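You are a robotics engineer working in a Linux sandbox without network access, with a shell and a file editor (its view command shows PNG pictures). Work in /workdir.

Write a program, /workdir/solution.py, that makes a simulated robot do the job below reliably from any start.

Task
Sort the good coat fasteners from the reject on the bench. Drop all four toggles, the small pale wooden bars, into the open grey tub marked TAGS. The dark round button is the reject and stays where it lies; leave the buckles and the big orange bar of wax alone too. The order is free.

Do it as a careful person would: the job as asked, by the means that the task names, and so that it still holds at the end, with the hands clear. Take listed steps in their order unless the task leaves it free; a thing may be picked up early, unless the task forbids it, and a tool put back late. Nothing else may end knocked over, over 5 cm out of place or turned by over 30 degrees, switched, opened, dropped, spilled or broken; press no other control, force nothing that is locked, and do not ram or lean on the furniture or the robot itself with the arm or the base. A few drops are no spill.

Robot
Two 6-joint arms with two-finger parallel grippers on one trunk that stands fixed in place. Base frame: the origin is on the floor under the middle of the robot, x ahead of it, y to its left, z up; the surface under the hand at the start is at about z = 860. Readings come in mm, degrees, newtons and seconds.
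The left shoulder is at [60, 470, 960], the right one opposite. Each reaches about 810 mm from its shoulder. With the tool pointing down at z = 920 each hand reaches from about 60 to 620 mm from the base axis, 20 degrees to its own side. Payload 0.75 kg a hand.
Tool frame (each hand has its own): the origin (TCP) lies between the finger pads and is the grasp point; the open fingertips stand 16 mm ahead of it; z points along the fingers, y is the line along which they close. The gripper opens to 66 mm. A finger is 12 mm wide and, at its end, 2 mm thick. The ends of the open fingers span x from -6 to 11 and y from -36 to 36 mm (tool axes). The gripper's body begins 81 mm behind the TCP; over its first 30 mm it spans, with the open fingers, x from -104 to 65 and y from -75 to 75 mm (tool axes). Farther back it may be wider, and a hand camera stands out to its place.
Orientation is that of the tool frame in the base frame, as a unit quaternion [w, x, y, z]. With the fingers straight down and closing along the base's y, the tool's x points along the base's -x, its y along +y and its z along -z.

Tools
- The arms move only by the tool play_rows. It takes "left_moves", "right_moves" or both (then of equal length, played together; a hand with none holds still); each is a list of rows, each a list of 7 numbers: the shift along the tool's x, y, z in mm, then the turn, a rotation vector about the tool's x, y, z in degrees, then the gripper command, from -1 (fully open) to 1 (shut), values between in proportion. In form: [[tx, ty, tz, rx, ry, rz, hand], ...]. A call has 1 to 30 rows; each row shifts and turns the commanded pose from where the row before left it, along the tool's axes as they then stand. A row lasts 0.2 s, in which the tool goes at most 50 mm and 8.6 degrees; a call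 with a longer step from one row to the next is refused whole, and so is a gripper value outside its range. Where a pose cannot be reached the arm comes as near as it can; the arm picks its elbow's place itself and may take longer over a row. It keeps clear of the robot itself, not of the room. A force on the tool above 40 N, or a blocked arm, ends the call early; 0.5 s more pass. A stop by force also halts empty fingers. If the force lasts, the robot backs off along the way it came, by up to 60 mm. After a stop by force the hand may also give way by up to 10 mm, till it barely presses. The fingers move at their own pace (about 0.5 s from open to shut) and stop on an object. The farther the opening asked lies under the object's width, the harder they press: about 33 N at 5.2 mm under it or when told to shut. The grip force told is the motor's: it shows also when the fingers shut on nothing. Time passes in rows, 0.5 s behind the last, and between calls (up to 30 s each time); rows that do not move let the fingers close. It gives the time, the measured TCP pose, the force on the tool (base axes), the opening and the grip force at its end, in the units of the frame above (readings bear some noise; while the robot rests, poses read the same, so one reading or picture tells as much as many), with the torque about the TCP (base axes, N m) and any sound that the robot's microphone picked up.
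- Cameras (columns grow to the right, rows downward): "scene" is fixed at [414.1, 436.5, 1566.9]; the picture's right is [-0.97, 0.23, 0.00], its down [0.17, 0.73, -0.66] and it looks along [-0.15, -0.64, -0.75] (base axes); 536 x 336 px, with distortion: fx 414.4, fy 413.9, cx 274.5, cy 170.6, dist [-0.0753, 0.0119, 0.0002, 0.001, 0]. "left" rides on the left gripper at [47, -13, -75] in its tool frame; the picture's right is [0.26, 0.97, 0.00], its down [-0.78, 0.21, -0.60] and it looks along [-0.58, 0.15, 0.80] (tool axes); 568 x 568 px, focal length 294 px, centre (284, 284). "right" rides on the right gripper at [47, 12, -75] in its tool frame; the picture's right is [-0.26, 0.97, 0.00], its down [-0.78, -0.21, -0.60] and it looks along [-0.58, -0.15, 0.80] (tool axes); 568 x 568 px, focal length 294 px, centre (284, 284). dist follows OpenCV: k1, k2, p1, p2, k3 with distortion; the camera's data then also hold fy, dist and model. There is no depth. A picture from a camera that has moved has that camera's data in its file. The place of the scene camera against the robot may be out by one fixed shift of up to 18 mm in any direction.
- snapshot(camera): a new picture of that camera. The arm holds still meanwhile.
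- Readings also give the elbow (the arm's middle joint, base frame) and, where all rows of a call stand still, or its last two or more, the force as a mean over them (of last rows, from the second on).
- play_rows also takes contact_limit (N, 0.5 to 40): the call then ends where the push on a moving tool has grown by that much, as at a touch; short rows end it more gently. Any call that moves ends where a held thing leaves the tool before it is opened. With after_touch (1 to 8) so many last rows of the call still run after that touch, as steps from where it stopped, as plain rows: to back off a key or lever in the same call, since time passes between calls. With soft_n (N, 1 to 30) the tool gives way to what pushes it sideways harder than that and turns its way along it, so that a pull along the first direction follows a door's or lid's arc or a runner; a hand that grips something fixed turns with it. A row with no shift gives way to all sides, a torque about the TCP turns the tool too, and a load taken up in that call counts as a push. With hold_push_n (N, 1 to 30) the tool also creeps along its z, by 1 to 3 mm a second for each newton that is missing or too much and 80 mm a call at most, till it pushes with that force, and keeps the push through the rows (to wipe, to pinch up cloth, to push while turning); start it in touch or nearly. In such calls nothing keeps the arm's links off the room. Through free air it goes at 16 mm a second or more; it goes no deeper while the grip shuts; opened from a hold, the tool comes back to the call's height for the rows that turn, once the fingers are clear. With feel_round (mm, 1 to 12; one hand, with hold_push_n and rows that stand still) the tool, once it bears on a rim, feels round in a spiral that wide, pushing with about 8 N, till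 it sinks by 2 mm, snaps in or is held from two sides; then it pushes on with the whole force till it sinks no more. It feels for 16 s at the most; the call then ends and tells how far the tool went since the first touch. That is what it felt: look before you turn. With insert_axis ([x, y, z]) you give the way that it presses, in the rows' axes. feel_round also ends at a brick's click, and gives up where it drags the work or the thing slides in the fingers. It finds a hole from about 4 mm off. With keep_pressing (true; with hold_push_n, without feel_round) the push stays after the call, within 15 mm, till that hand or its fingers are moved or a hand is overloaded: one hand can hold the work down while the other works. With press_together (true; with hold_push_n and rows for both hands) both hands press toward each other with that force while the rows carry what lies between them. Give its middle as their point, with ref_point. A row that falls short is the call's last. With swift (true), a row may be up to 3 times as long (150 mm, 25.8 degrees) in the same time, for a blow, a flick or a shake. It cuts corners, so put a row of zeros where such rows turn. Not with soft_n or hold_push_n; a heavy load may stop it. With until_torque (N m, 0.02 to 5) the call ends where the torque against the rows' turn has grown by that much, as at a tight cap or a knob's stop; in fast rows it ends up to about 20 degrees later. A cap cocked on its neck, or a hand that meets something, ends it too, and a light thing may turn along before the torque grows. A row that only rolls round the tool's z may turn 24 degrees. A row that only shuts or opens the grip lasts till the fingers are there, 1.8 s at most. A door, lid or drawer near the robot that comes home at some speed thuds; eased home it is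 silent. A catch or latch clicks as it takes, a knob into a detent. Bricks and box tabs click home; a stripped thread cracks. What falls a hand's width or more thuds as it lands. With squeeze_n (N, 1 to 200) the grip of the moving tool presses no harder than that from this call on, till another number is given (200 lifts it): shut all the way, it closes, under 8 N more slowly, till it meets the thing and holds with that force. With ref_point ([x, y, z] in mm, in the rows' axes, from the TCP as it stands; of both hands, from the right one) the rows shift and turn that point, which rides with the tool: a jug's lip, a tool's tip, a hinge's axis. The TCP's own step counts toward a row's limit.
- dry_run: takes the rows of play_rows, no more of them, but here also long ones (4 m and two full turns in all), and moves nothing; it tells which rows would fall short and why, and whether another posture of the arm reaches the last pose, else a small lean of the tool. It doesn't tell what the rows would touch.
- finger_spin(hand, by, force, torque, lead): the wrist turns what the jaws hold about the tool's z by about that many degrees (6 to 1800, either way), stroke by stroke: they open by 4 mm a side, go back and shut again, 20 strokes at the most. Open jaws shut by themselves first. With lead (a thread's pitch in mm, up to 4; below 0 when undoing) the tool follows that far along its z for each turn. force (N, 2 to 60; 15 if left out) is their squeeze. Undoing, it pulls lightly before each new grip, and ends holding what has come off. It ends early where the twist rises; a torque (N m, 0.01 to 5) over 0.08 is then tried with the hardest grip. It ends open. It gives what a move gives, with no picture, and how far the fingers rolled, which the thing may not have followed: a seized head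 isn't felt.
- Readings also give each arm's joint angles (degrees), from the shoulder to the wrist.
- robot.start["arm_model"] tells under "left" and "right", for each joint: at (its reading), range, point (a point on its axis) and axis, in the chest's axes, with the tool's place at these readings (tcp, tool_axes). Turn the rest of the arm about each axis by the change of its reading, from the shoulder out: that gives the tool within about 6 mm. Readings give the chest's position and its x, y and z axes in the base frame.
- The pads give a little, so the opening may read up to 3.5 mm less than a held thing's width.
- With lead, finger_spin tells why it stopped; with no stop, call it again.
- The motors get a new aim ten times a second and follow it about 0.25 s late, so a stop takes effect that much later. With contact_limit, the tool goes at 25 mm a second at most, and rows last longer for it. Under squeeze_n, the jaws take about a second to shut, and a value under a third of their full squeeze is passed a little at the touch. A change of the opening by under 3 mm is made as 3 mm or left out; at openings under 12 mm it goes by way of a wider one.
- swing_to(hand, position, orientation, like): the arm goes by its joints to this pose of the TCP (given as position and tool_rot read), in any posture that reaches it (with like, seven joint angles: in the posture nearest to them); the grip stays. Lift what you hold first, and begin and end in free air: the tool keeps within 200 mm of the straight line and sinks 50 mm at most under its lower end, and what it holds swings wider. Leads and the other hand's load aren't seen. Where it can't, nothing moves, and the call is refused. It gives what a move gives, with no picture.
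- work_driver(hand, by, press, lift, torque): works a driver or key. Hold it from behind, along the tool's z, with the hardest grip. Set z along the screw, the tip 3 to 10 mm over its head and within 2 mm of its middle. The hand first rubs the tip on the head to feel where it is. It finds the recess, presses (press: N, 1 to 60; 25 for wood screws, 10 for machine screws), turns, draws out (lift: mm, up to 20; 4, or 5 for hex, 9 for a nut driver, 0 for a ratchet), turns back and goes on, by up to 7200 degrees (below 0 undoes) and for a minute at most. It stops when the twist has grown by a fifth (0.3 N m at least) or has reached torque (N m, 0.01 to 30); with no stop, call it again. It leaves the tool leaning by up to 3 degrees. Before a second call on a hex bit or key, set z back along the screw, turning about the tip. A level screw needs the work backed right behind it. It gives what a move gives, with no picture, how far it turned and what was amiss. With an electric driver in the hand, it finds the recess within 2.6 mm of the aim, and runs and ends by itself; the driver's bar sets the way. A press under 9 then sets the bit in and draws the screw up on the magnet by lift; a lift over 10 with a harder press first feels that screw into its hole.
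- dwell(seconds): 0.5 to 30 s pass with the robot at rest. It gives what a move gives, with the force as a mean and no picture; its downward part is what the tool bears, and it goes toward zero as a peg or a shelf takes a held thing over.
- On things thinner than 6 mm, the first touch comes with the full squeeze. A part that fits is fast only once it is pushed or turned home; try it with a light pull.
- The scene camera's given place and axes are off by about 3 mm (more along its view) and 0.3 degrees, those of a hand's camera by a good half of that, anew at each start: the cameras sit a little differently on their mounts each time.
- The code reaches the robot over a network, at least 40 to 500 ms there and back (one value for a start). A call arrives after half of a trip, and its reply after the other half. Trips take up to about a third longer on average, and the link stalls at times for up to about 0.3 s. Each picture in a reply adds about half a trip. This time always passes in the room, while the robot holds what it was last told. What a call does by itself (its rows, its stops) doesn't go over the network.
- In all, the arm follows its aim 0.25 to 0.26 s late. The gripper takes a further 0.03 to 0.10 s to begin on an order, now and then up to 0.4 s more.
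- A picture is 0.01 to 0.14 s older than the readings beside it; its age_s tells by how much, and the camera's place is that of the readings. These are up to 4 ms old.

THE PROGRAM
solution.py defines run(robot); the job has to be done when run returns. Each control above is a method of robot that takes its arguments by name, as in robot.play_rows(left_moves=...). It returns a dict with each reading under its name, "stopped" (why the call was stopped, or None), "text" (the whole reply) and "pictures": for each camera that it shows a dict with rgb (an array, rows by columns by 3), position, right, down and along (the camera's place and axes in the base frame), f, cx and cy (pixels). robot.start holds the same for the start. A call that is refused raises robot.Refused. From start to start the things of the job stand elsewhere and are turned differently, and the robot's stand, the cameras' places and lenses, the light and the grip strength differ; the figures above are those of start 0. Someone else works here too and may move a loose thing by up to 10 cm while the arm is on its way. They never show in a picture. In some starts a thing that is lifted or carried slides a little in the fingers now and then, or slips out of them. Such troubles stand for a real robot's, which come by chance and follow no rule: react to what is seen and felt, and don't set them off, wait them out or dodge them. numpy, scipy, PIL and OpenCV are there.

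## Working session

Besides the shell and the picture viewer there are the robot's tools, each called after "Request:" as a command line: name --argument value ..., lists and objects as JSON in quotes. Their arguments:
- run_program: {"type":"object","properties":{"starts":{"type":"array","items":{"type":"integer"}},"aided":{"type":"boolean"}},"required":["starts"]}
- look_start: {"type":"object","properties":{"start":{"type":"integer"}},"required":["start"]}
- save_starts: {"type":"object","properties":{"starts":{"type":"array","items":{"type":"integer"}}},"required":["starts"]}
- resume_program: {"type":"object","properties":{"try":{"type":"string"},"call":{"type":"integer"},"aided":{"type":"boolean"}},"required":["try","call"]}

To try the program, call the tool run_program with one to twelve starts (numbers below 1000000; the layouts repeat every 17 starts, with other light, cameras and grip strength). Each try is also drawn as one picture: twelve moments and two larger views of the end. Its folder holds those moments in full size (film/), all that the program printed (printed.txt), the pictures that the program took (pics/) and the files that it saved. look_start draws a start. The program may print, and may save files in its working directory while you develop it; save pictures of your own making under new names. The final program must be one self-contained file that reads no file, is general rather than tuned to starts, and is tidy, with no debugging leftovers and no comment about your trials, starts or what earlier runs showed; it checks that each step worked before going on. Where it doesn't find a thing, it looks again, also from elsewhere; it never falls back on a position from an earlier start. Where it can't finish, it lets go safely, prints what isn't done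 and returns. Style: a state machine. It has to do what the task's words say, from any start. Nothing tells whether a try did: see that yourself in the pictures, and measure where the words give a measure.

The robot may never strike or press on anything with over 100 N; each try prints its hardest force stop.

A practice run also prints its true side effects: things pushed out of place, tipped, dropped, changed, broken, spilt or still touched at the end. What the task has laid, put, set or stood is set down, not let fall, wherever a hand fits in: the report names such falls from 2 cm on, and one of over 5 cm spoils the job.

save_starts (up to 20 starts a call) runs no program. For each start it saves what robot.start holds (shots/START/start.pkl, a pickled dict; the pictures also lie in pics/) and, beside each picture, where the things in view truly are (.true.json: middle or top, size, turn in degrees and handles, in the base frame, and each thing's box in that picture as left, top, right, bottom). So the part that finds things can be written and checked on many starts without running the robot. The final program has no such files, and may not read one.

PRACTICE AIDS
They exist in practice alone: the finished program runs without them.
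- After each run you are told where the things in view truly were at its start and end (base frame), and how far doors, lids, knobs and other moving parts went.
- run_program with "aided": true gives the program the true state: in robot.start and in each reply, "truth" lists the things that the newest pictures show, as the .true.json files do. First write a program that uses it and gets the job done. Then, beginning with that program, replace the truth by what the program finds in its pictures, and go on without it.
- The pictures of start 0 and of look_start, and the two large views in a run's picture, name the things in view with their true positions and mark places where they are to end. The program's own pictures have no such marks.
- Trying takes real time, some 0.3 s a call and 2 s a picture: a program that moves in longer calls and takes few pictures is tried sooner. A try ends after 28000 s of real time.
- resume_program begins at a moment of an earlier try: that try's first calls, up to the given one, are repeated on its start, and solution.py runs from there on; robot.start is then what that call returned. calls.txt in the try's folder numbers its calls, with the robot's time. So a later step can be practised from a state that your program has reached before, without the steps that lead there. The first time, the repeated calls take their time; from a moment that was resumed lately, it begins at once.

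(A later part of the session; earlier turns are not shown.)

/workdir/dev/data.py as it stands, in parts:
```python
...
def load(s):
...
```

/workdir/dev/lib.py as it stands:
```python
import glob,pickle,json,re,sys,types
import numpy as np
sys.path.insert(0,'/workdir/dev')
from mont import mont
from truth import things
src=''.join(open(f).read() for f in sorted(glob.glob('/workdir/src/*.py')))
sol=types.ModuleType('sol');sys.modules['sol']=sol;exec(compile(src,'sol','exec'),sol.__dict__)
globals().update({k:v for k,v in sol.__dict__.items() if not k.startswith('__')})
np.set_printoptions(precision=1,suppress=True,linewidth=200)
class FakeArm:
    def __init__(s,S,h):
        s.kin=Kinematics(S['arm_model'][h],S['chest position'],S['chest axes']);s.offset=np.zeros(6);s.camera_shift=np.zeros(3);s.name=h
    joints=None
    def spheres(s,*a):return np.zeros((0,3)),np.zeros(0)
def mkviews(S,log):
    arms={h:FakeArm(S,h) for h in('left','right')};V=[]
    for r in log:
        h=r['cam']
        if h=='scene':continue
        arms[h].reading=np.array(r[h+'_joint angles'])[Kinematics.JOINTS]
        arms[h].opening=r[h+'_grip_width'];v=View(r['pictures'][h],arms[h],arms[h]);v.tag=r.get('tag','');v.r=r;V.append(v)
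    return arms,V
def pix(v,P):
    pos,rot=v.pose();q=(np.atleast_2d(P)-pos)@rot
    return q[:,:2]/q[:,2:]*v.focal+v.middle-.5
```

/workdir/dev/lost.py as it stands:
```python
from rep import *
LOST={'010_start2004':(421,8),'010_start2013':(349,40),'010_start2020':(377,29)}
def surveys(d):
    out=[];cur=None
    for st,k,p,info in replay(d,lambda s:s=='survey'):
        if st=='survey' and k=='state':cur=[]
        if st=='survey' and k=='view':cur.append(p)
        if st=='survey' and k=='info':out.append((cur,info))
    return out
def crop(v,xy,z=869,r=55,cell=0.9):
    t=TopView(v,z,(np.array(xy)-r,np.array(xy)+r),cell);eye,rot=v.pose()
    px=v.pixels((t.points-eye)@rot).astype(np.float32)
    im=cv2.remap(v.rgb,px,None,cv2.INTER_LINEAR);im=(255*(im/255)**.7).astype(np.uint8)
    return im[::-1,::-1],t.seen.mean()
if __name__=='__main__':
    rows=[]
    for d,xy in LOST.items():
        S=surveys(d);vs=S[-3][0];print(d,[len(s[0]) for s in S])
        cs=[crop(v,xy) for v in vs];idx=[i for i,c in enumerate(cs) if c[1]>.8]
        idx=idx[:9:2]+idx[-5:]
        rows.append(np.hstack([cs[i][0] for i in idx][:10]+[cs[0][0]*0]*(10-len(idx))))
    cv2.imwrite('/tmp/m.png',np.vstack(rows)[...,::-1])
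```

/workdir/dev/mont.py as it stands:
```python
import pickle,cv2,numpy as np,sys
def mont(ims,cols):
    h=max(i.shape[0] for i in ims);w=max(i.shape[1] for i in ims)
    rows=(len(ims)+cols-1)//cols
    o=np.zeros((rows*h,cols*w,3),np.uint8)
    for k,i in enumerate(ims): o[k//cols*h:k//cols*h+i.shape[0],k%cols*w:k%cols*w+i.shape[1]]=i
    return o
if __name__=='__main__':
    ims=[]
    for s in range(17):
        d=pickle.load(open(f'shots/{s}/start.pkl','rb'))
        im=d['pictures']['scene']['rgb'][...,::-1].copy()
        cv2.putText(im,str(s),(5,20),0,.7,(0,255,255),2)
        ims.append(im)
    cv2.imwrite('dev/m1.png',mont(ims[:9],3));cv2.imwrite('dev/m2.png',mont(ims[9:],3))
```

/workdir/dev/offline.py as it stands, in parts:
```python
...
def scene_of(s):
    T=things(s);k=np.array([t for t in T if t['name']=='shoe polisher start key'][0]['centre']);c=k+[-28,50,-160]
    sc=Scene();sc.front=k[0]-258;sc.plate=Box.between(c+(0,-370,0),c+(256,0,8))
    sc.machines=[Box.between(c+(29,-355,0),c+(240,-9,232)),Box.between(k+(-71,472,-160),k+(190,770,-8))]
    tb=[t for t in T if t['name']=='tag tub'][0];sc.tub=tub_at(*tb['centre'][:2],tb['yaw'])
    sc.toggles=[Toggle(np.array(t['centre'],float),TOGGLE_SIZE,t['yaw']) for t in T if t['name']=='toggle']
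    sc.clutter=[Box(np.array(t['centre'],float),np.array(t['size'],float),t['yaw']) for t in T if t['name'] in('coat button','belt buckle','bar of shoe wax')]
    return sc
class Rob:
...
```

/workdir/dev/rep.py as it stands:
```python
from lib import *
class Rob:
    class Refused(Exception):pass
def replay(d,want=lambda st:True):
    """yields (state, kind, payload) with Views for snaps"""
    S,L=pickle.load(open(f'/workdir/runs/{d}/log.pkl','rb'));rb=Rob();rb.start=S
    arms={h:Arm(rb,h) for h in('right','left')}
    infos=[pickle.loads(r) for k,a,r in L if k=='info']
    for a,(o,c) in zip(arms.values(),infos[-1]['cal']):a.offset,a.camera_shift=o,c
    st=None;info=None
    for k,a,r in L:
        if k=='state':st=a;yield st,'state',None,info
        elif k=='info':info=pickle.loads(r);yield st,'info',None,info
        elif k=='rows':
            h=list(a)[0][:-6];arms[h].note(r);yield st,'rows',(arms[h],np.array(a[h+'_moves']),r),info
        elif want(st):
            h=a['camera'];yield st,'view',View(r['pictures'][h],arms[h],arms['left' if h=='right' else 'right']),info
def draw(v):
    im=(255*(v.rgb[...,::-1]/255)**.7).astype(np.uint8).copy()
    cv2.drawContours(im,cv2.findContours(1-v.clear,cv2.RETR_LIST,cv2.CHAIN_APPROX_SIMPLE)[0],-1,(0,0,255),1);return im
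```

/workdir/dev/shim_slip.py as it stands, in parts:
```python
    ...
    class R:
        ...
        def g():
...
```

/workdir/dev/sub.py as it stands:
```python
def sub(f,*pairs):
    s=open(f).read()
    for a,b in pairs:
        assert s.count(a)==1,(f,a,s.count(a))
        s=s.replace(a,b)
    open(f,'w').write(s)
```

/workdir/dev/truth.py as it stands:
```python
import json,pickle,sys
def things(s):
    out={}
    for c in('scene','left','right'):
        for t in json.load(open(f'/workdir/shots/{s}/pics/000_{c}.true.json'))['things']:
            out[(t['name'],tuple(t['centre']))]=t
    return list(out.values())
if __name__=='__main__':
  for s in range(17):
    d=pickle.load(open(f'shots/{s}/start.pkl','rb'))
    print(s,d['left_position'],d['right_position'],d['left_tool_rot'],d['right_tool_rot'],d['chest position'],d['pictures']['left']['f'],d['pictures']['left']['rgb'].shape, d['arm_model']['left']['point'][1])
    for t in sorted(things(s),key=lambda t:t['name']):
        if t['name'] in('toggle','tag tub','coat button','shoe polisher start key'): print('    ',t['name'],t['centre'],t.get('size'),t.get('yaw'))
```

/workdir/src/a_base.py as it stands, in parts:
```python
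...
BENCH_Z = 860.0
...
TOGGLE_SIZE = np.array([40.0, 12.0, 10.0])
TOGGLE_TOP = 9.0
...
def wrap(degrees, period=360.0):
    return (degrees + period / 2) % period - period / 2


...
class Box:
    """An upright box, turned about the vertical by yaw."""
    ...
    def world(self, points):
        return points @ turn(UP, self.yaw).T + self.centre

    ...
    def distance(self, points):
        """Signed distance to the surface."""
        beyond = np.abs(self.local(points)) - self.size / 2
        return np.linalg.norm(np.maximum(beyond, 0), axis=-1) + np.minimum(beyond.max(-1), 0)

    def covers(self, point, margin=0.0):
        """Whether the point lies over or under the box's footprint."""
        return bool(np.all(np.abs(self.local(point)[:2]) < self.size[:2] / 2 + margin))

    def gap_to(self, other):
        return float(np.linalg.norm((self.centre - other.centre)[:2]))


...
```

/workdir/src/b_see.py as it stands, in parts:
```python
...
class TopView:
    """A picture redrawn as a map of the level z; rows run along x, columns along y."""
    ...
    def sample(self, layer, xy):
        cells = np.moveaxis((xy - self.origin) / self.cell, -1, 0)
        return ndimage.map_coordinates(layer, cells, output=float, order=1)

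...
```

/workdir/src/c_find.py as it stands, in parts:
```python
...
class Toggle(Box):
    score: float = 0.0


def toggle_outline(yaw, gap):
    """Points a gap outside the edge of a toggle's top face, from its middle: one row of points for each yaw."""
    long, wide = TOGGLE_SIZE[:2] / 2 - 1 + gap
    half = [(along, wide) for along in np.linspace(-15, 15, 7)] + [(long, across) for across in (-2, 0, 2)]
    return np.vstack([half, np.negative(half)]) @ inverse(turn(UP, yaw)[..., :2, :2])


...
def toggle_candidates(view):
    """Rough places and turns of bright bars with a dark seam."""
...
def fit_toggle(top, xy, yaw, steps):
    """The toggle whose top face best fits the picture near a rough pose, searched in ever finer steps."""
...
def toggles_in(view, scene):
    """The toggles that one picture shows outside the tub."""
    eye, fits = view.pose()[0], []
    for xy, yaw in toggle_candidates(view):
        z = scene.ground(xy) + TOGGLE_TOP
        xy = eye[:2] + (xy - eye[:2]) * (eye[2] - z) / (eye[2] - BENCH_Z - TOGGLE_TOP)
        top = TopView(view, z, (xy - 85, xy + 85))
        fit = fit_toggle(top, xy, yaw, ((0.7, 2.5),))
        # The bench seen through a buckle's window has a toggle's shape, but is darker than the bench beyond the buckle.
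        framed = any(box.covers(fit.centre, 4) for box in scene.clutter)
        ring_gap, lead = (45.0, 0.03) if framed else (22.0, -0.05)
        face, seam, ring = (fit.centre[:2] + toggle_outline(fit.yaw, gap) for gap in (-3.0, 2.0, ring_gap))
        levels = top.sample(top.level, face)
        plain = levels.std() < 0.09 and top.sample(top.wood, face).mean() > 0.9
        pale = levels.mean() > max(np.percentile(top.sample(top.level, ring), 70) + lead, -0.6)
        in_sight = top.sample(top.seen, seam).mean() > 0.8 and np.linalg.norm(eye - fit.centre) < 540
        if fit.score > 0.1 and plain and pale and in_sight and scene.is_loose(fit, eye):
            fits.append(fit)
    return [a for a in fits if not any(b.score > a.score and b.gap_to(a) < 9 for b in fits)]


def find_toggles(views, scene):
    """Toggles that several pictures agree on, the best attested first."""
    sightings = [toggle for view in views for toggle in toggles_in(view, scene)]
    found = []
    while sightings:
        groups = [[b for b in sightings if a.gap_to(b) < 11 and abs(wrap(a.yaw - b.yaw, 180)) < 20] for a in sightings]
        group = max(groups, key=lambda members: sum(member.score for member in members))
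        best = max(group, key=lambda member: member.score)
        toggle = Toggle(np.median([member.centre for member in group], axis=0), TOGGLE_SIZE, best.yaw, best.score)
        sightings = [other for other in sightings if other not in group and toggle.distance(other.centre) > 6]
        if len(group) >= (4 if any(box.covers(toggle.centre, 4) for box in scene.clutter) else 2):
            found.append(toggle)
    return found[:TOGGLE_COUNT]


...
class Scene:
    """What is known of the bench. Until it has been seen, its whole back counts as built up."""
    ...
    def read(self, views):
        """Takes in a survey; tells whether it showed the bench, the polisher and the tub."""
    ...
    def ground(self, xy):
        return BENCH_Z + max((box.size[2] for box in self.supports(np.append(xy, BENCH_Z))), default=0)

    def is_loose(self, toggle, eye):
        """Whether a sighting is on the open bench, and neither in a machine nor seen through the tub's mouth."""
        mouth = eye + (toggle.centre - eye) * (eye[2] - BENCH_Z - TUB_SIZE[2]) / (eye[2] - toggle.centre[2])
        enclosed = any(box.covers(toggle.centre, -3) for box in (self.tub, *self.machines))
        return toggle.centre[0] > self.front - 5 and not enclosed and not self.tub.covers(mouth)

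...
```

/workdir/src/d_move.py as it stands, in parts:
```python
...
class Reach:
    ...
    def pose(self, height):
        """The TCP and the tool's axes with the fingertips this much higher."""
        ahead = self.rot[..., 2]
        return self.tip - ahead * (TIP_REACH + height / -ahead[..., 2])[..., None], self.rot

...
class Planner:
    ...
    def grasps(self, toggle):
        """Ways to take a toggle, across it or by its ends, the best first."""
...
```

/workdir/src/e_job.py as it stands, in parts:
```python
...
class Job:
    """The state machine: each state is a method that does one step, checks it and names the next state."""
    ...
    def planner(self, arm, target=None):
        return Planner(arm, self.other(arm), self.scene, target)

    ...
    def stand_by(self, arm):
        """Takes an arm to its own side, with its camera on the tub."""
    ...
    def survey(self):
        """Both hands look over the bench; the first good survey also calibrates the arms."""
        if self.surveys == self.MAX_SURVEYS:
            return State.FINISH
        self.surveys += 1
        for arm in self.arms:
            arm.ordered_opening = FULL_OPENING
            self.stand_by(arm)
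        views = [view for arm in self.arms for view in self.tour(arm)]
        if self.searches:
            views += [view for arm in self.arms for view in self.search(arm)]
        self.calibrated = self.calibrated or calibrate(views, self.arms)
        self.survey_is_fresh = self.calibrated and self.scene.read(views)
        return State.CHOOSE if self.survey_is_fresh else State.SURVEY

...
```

View /tmp/m.png

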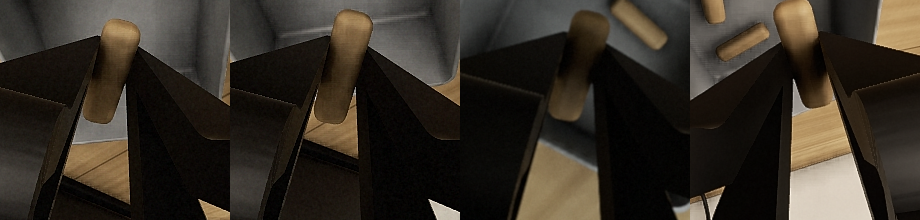

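```bash
cd /workdir/dev && cat > cand.py <<'EOF'
# cache all candidate fits with features for every logged survey
from lost import *
import os
from multiprocessing import Pool
def feats(view,scene):
    eye,out=view.pose()[0],[]
    for xy,yaw in toggle_candidates(view):
        z = scene.ground(xy) + TOGGLE_TOP
        xy = eye[:2] + (xy - eye[:2]) * (eye[2] - z) / (eye[2] - BENCH_Z - TOGGLE_TOP)
        top = TopView(view, z, (xy - 85, xy + 85))
        fit = fit_toggle(top, xy, yaw, ((0.7, 2.5),))
        framed = any(box.covers(fit.centre, 4) for box in scene.clutter)
        face, seam, ring, ring2 = (fit.centre[:2] + toggle_outline(fit.yaw, gap) for gap in (-3.0, 2.0, 22,45))
        L=top.sample(top.level, face)
        ok=top.sample(top.seen, seam).mean() > 0.8 and np.linalg.norm(eye - fit.centre) < 540 and scene.is_loose(fit,eye)
        if ok and fit.score>.07: out.append([*fit.centre,fit.yaw,fit.score,L.std(),top.sample(top.wood, face).mean(),L.mean(),np.percentile(top.sample(top.level, ring),70),np.percentile(top.sample(top.level, ring2),70),framed,np.median(L)])
    return out
def do(d):
    f=f'/tmp/cand_{d}.pkl'
    if os.path.exists(f):return
    S=surveys(d);sc=Scene();res=[]
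    for n,(vs,info) in enumerate(S):
        if n>7 or not sc.read(vs):continue
        res.append((n,[t.centre for t in sc.toggles],np.array([[i,*r] for i,v in enumerate(vs) for r in feats(v,sc)])))
    pickle.dump(res,open(f,'wb'))
if __name__=='__main__':
    ds=[p.split('/')[3] for p in sorted(glob.glob('/workdir/runs/0*/log.pkl')) if p.split('/')[3]>='006' and 'start21' not in p]
    with Pool(2) as p:p.map(do,ds,1)
EOF
time OMP_NUM_THREADS=1 timeout 570 python cand.py; ls /tmp/cand_* | wc -l
```

```text
29multiprocessing.pool.RemoteTraceback: 
"""
Traceback (most recent call last):
  File "/workdir/dev/cand.py", line 23, in do
    if n>7 or not sc.read(vs):continue
                  ~~~~~~~^^^^
  File "sol", line 536, in read
  File "sol", line 486, in __init__
IndexError: list index out of range
"""

The above exception was the direct cause of the following exception:

Traceback (most recent call last):
  File "/workdir/dev/cand.py", line 28, in <module>
    with Pool(2) as p:p.map(do,ds,1)
                      ~~~~~^^^^^^^^^
IndexError: list index out of range

real	3m45.719s
user	6m58.360s
sys	0m5.959s
```

```bash
cd /workdir/dev && cat > cand2.py <<'EOF'
from lib import *
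def ana(sc0,std,lead):
    false=[];true=[]
    for f in sorted(glob.glob('/tmp/cand_*.pkl')):
        for n,T,A in pickle.load(open(f,'rb')):
            if not len(A):continue
            A=A[(A[:,5]>sc0)&(A[:,6]<std)&(A[:,7]>.9)&(A[:,8]>np.maximum(A[:,9]+lead,-.6))&(A[:,11]==0)]
            A=np.array([a for a in A if not any(b[0]==a[0] and (b[5],j)>(a[5],0) and b is not a and np.hypot(*(a-b)[1:3])<9 and not np.all(a==b) for j,b in enumerate(A))])
            while len(A):
                G=(cdist(A[:,1:3],A[:,1:3])<11)&(np.abs(wrap(A[:,4,None]-A[:,4],180))<20)
                i=np.argmax(G@A[:,5]);g=A[G[i]];c=np.median(g[:,1:4],0)
                box=Box(c,TOGGLE_SIZE,g[np.argmax(g[:,5]),4]);A=A[~G[i]&(box.distance(A[:,1:4])>6)]
                (true if any(np.linalg.norm(t[:2]-c[:2])<12 for t in T) else false).append((len(set(g[:,0])),f[10:-4],n,c[:2].round().astype(int).tolist(),int(box.yaw)))
    false.sort(reverse=True)
    print(sc0,std,lead,'min true',sorted(t[0] for t in true)[:8]);print('  ',*[f'{a}:{b[5:]}/{n}{c}{y}' for a,b,n,c,y in false[:24]])
ana(.12,.3,-.2);ana(.08,.35,-.25)
EOF
python cand2.py
```

```text
0.12 0.3 -0.2 min true [2, 2, 2, 2, 2, 2, 3, 3]
   12:tart2020/7[374, 29]-5 12:tart2013/6[348, 29]92 10:tart2020/6[374, 29]0 10:tart2020/5[375, 29]-2 10:tart2004/6[420, 12]72 9:tart2013/7[348, 27]87 8:tart2013/4[348, 25]90 8:tart2004/7[419, 12]72 6:tart2020/4[374, 29]2 6:tart2013/5[348, 25]87 3:tart2004/4[421, 12]72 2:tart2004/5[420, 12]75 2:tart15/2[618, -117]10 1:tart2020/7[537, 135]90 1:tart2020/7[389, -257]50 1:tart2020/6[552, -36]87 1:tart2020/6[542, 121]90 1:tart2020/6[505, 12]82 1:tart2020/6[390, -247]110 1:tart2020/5[539, -15]90 1:tart2020/5[477, -153]87 1:tart2020/5[389, -248]110 1:tart2020/4[550, 336]95 1:tart2020/3[548, 338]90
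0.08 0.35 -0.25 min true [2, 2, 2, 2, 2, 2, 3, 3]
   14:tart2013/6[348, 32]92 12:tart2020/7[374, 29]-5 11:tart2020/5[375, 29]-2 11:tart2013/7[348, 29]87 10:tart2020/6[374, 29]0 10:tart2004/6[420, 12]72 9:tart2013/4[348, 25]90 8:tart2004/7[419, 12]72 7:tart2020/4[374, 29]2 6:tart2013/5[348, 25]87 5:tart28/0[304, -67]82 4:tart2020/6[550, -34]87 4:tart1011/0[307, 144]80 4:tart28/0[304, -313]102 4:tart8/0[307, 145]77 3:tart2020/5[553, -9]92 3:tart2004/4[421, 12]72 3:tart77777/0[308, -311]100 3:tart123456/0[305, -100]90 3:tart1005/1[309, -371]80 3:tart1005/1[308, -318]102 3:tart1005/1[305, -109]87 3:tart27/0[297, -58]100 3:tart27/0[296, -108]80
```

```bash
cd /workdir && python - <<'EOF'
import sys; sys.path.insert(0,'dev')
from sub import sub
sub('src/c_find.py',
 ("""    score: float = 0.0
""","""    score: float = 0.0
    vote: float = 1.0
"""),
 ("""        ring_gap, lead = (45.0, 0.03) if framed else (22.0, -0.05)
        face, seam, ring = (fit.centre[:2] + toggle_outline(fit.yaw, gap) for gap in (-3.0, 2.0, ring_gap))
        levels = top.sample(top.level, face)
        plain = levels.std() < 0.09 and top.sample(top.wood, face).mean() > 0.9
        pale = levels.mean() > max(np.percentile(top.sample(top.level, ring), 70) + lead, -0.6)
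        in_sight = top.sample(top.seen, seam).mean() > 0.8 and np.linalg.norm(eye - fit.centre) < 540
        if fit.score > 0.1 and plain and pale and in_sight and scene.is_loose(fit, eye):
            fits.append(fit)
""","""        face, seam, ring = (fit.centre[:2] + toggle_outline(fit.yaw, gap) for gap in (-3, 2, 45 if framed else 22))
        levels = top.sample(top.level, face)
        lead = levels.mean() - np.percentile(top.sample(top.level, ring), 70)
        plain = fit.score > 0.1 and levels.std() < 0.09 and lead > (0.03 if framed else -0.05)
        # A toggle on its narrow side, in shadow or across another one looks uneven, and needs more votes.
        uneven = fit.score > 0.12 and levels.std() < 0.3 and lead > -0.2 and not framed
        wooden = top.sample(top.wood, face).mean() > 0.9 and levels.mean() > -0.6
        in_sight = top.sample(top.seen, seam).mean() > 0.8 and np.linalg.norm(eye - fit.centre) < 540
        if (plain or uneven) and wooden and in_sight and scene.is_loose(fit, eye):
            fits.append(replace(fit, vote=1.0 if plain and not framed else 0.5))
"""),
 ("""        group = max(groups, key=lambda members: sum(member.score for member in members))
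        best = max(group, key=lambda member: member.score)
""","""        group = max(groups, key=lambda members: sum(member.score * member.vote for member in members))
        best = max(group, key=lambda member: member.score * member.vote)
"""),
 ("""        if len(group) >= (4 if any(box.covers(toggle.centre, 4) for box in scene.clutter) else 2):
""","""        if sum(member.vote for member in group) >= 2:
"""),
 ("""b.score > a.score and b.gap_to(a) < 9 for b in fits""","""(b.vote, b.score) > (a.vote, a.score) and b.gap_to(a) < 9 for b in fits"""))
sub('src/e_job.py',
 ("self.survey_is_fresh = self.calibrated and self.scene.read(views)","self.survey_is_fresh = self.calibrated and len(views) > 4 and self.scene.read(views)"))
EOF
cat dev/offline.py | head -30
```

```text
"""planner check on true layouts with a perfect kinematic robot"""
from lib import *
import time
def scene_of(s):
    T=things(s);k=np.array([t for t in T if t['name']=='shoe polisher start key'][0]['centre']);c=k+[-28,50,-160]
    sc=Scene();sc.front=k[0]-258;sc.plate=Box.between(c+(0,-370,0),c+(256,0,8))
    sc.machines=[Box.between(c+(29,-355,0),c+(240,-9,232)),Box.between(k+(-71,472,-160),k+(190,770,-8))]
    tb=[t for t in T if t['name']=='tag tub'][0];sc.tub=tub_at(*tb['centre'][:2],tb['yaw'])
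    sc.toggles=[Toggle(np.array(t['centre'],float),TOGGLE_SIZE,t['yaw']) for t in T if t['name']=='toggle']
    sc.clutter=[Box(np.array(t['centre'],float),np.array(t['size'],float),t['yaw']) for t in T if t['name'] in('coat button','belt buckle','bar of shoe wax')]
    return sc
class Rob:
    class Refused(Exception):pass
    def __init__(s,st):s.start=pickle.load(open(f'/workdir/shots/{st}/start.pkl','rb'))
def follow(self,postures,step=25.):self.reading=np.array(postures[-1])-self.offset;self.nway=len(postures)
Arm.follow=follow
if __name__=='__main__':
  for s in (2,8,13):
    job=Job(Rob(s));t=time.time();job.look=lambda a:1
    for a in job.arms:job.stand_by(a)
    job.surveys=1;n=[len(job.tour(a)) for a in job.arms]
    job.scene=scene_of(s)
    for a in job.arms:job.stand_by(a)
    job.surveys=2;n+=[len(job.tour(a)) for a in job.arms];out=[]
    while job.scene.toggles:
        if job.choose()!=State.APPROACH:out.append('NOPLAN');break
        job.approach();a=job.arm;r=job.reach;o='%s o%d c%d l%d w%d'%(a.name[0],r.opening,r.cost,np.degrees(np.arccos(min(1,-r.rot[2,2]))),a.nway)
        job.scene.toggles.remove(job.target);a.ordered_opening=0;a.opening=11 if r.opening<40 else 39
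        p=job.planner(a);r=p.enter(p.releases_in_tub());o+=' >h%d l%d w%d'%(r.tip[2]-860,np.degrees(np.arccos(min(1,-r.rot[2,2]))),a.nway) if r else ' NOREL'
        a.ordered_opening=a.opening=66
```

```bash
cd /workdir/dev && cat > wall.py <<'EOF'
from offline import *
from multiprocessing import Pool
def do(s):
    job=Job(Rob(s));job.scene=sc=scene_of(s);rng=np.random.default_rng(s);out=[]
    for a in job.arms:job.stand_by(a)
    n=0
    while n<12:
        # a toggle that has come to rest near a wall
        p=rng.uniform(-1,1,2)*(115,100);yaw=rng.uniform(0,180) if rng.random()<.6 else rng.choice([0,90])+rng.normal(0,5)
        t=Toggle(sc.tub.world(np.array([*p,-25])),TOGGLE_SIZE,sc.tub.yaw+yaw)
        gap=sc.tub.distance(t.world(np.array([(x,y,0) for x in np.linspace(-20,20,9) for y in(-6,6)]))).min()
        if not 0<gap<15 or min(b.distance(t.centre) for b in sc.machines)<15 or t.centre[0]<sc.front+8:continue
        n+=1;sc.toggles=[t]
        g=[job.planner(a,t).grasps(t) for a in job.arms];c=min([x[0].cost for x in g if x],default=999)
        out.append((s,gap,c,*(t.centre-sc.tub.centre)[:2],t.centre[0]))
    return out
if __name__=='__main__':
    with Pool(2) as p:R=np.array(sum(p.map(do,range(17)),[]))
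    near=R[:,3]<25
    for nm,m in(('near/side',near),('far',~near)):print(nm,m.sum(),'none',np.mean(R[m,2]==999).round(2),'cost>150',np.mean(R[m,2]>150).round(2),'median',np.median(R[m,2]).round())
    print(R[(R[:,2]==999)&near].round())
EOF
time OMP_NUM_THREADS=1 python wall.py
```

```text
near/side 122 none 0.01 cost>150 0.07 median 58.0
far 82 none 0.39 cost>150 0.61 median 229.0
[[  8.   4. 999. -21.  94. 471.]]
real	0m20.780s
user	0m39.265s
sys	0m0.653s
```

```bash
cd /workdir && cat src/*.py dev/shim_slip.py > solution.py; python -c "import solution"; awk 'length>120{print FILENAME": "FNR": "length}' src/*.py
```

```text
(no output)
```

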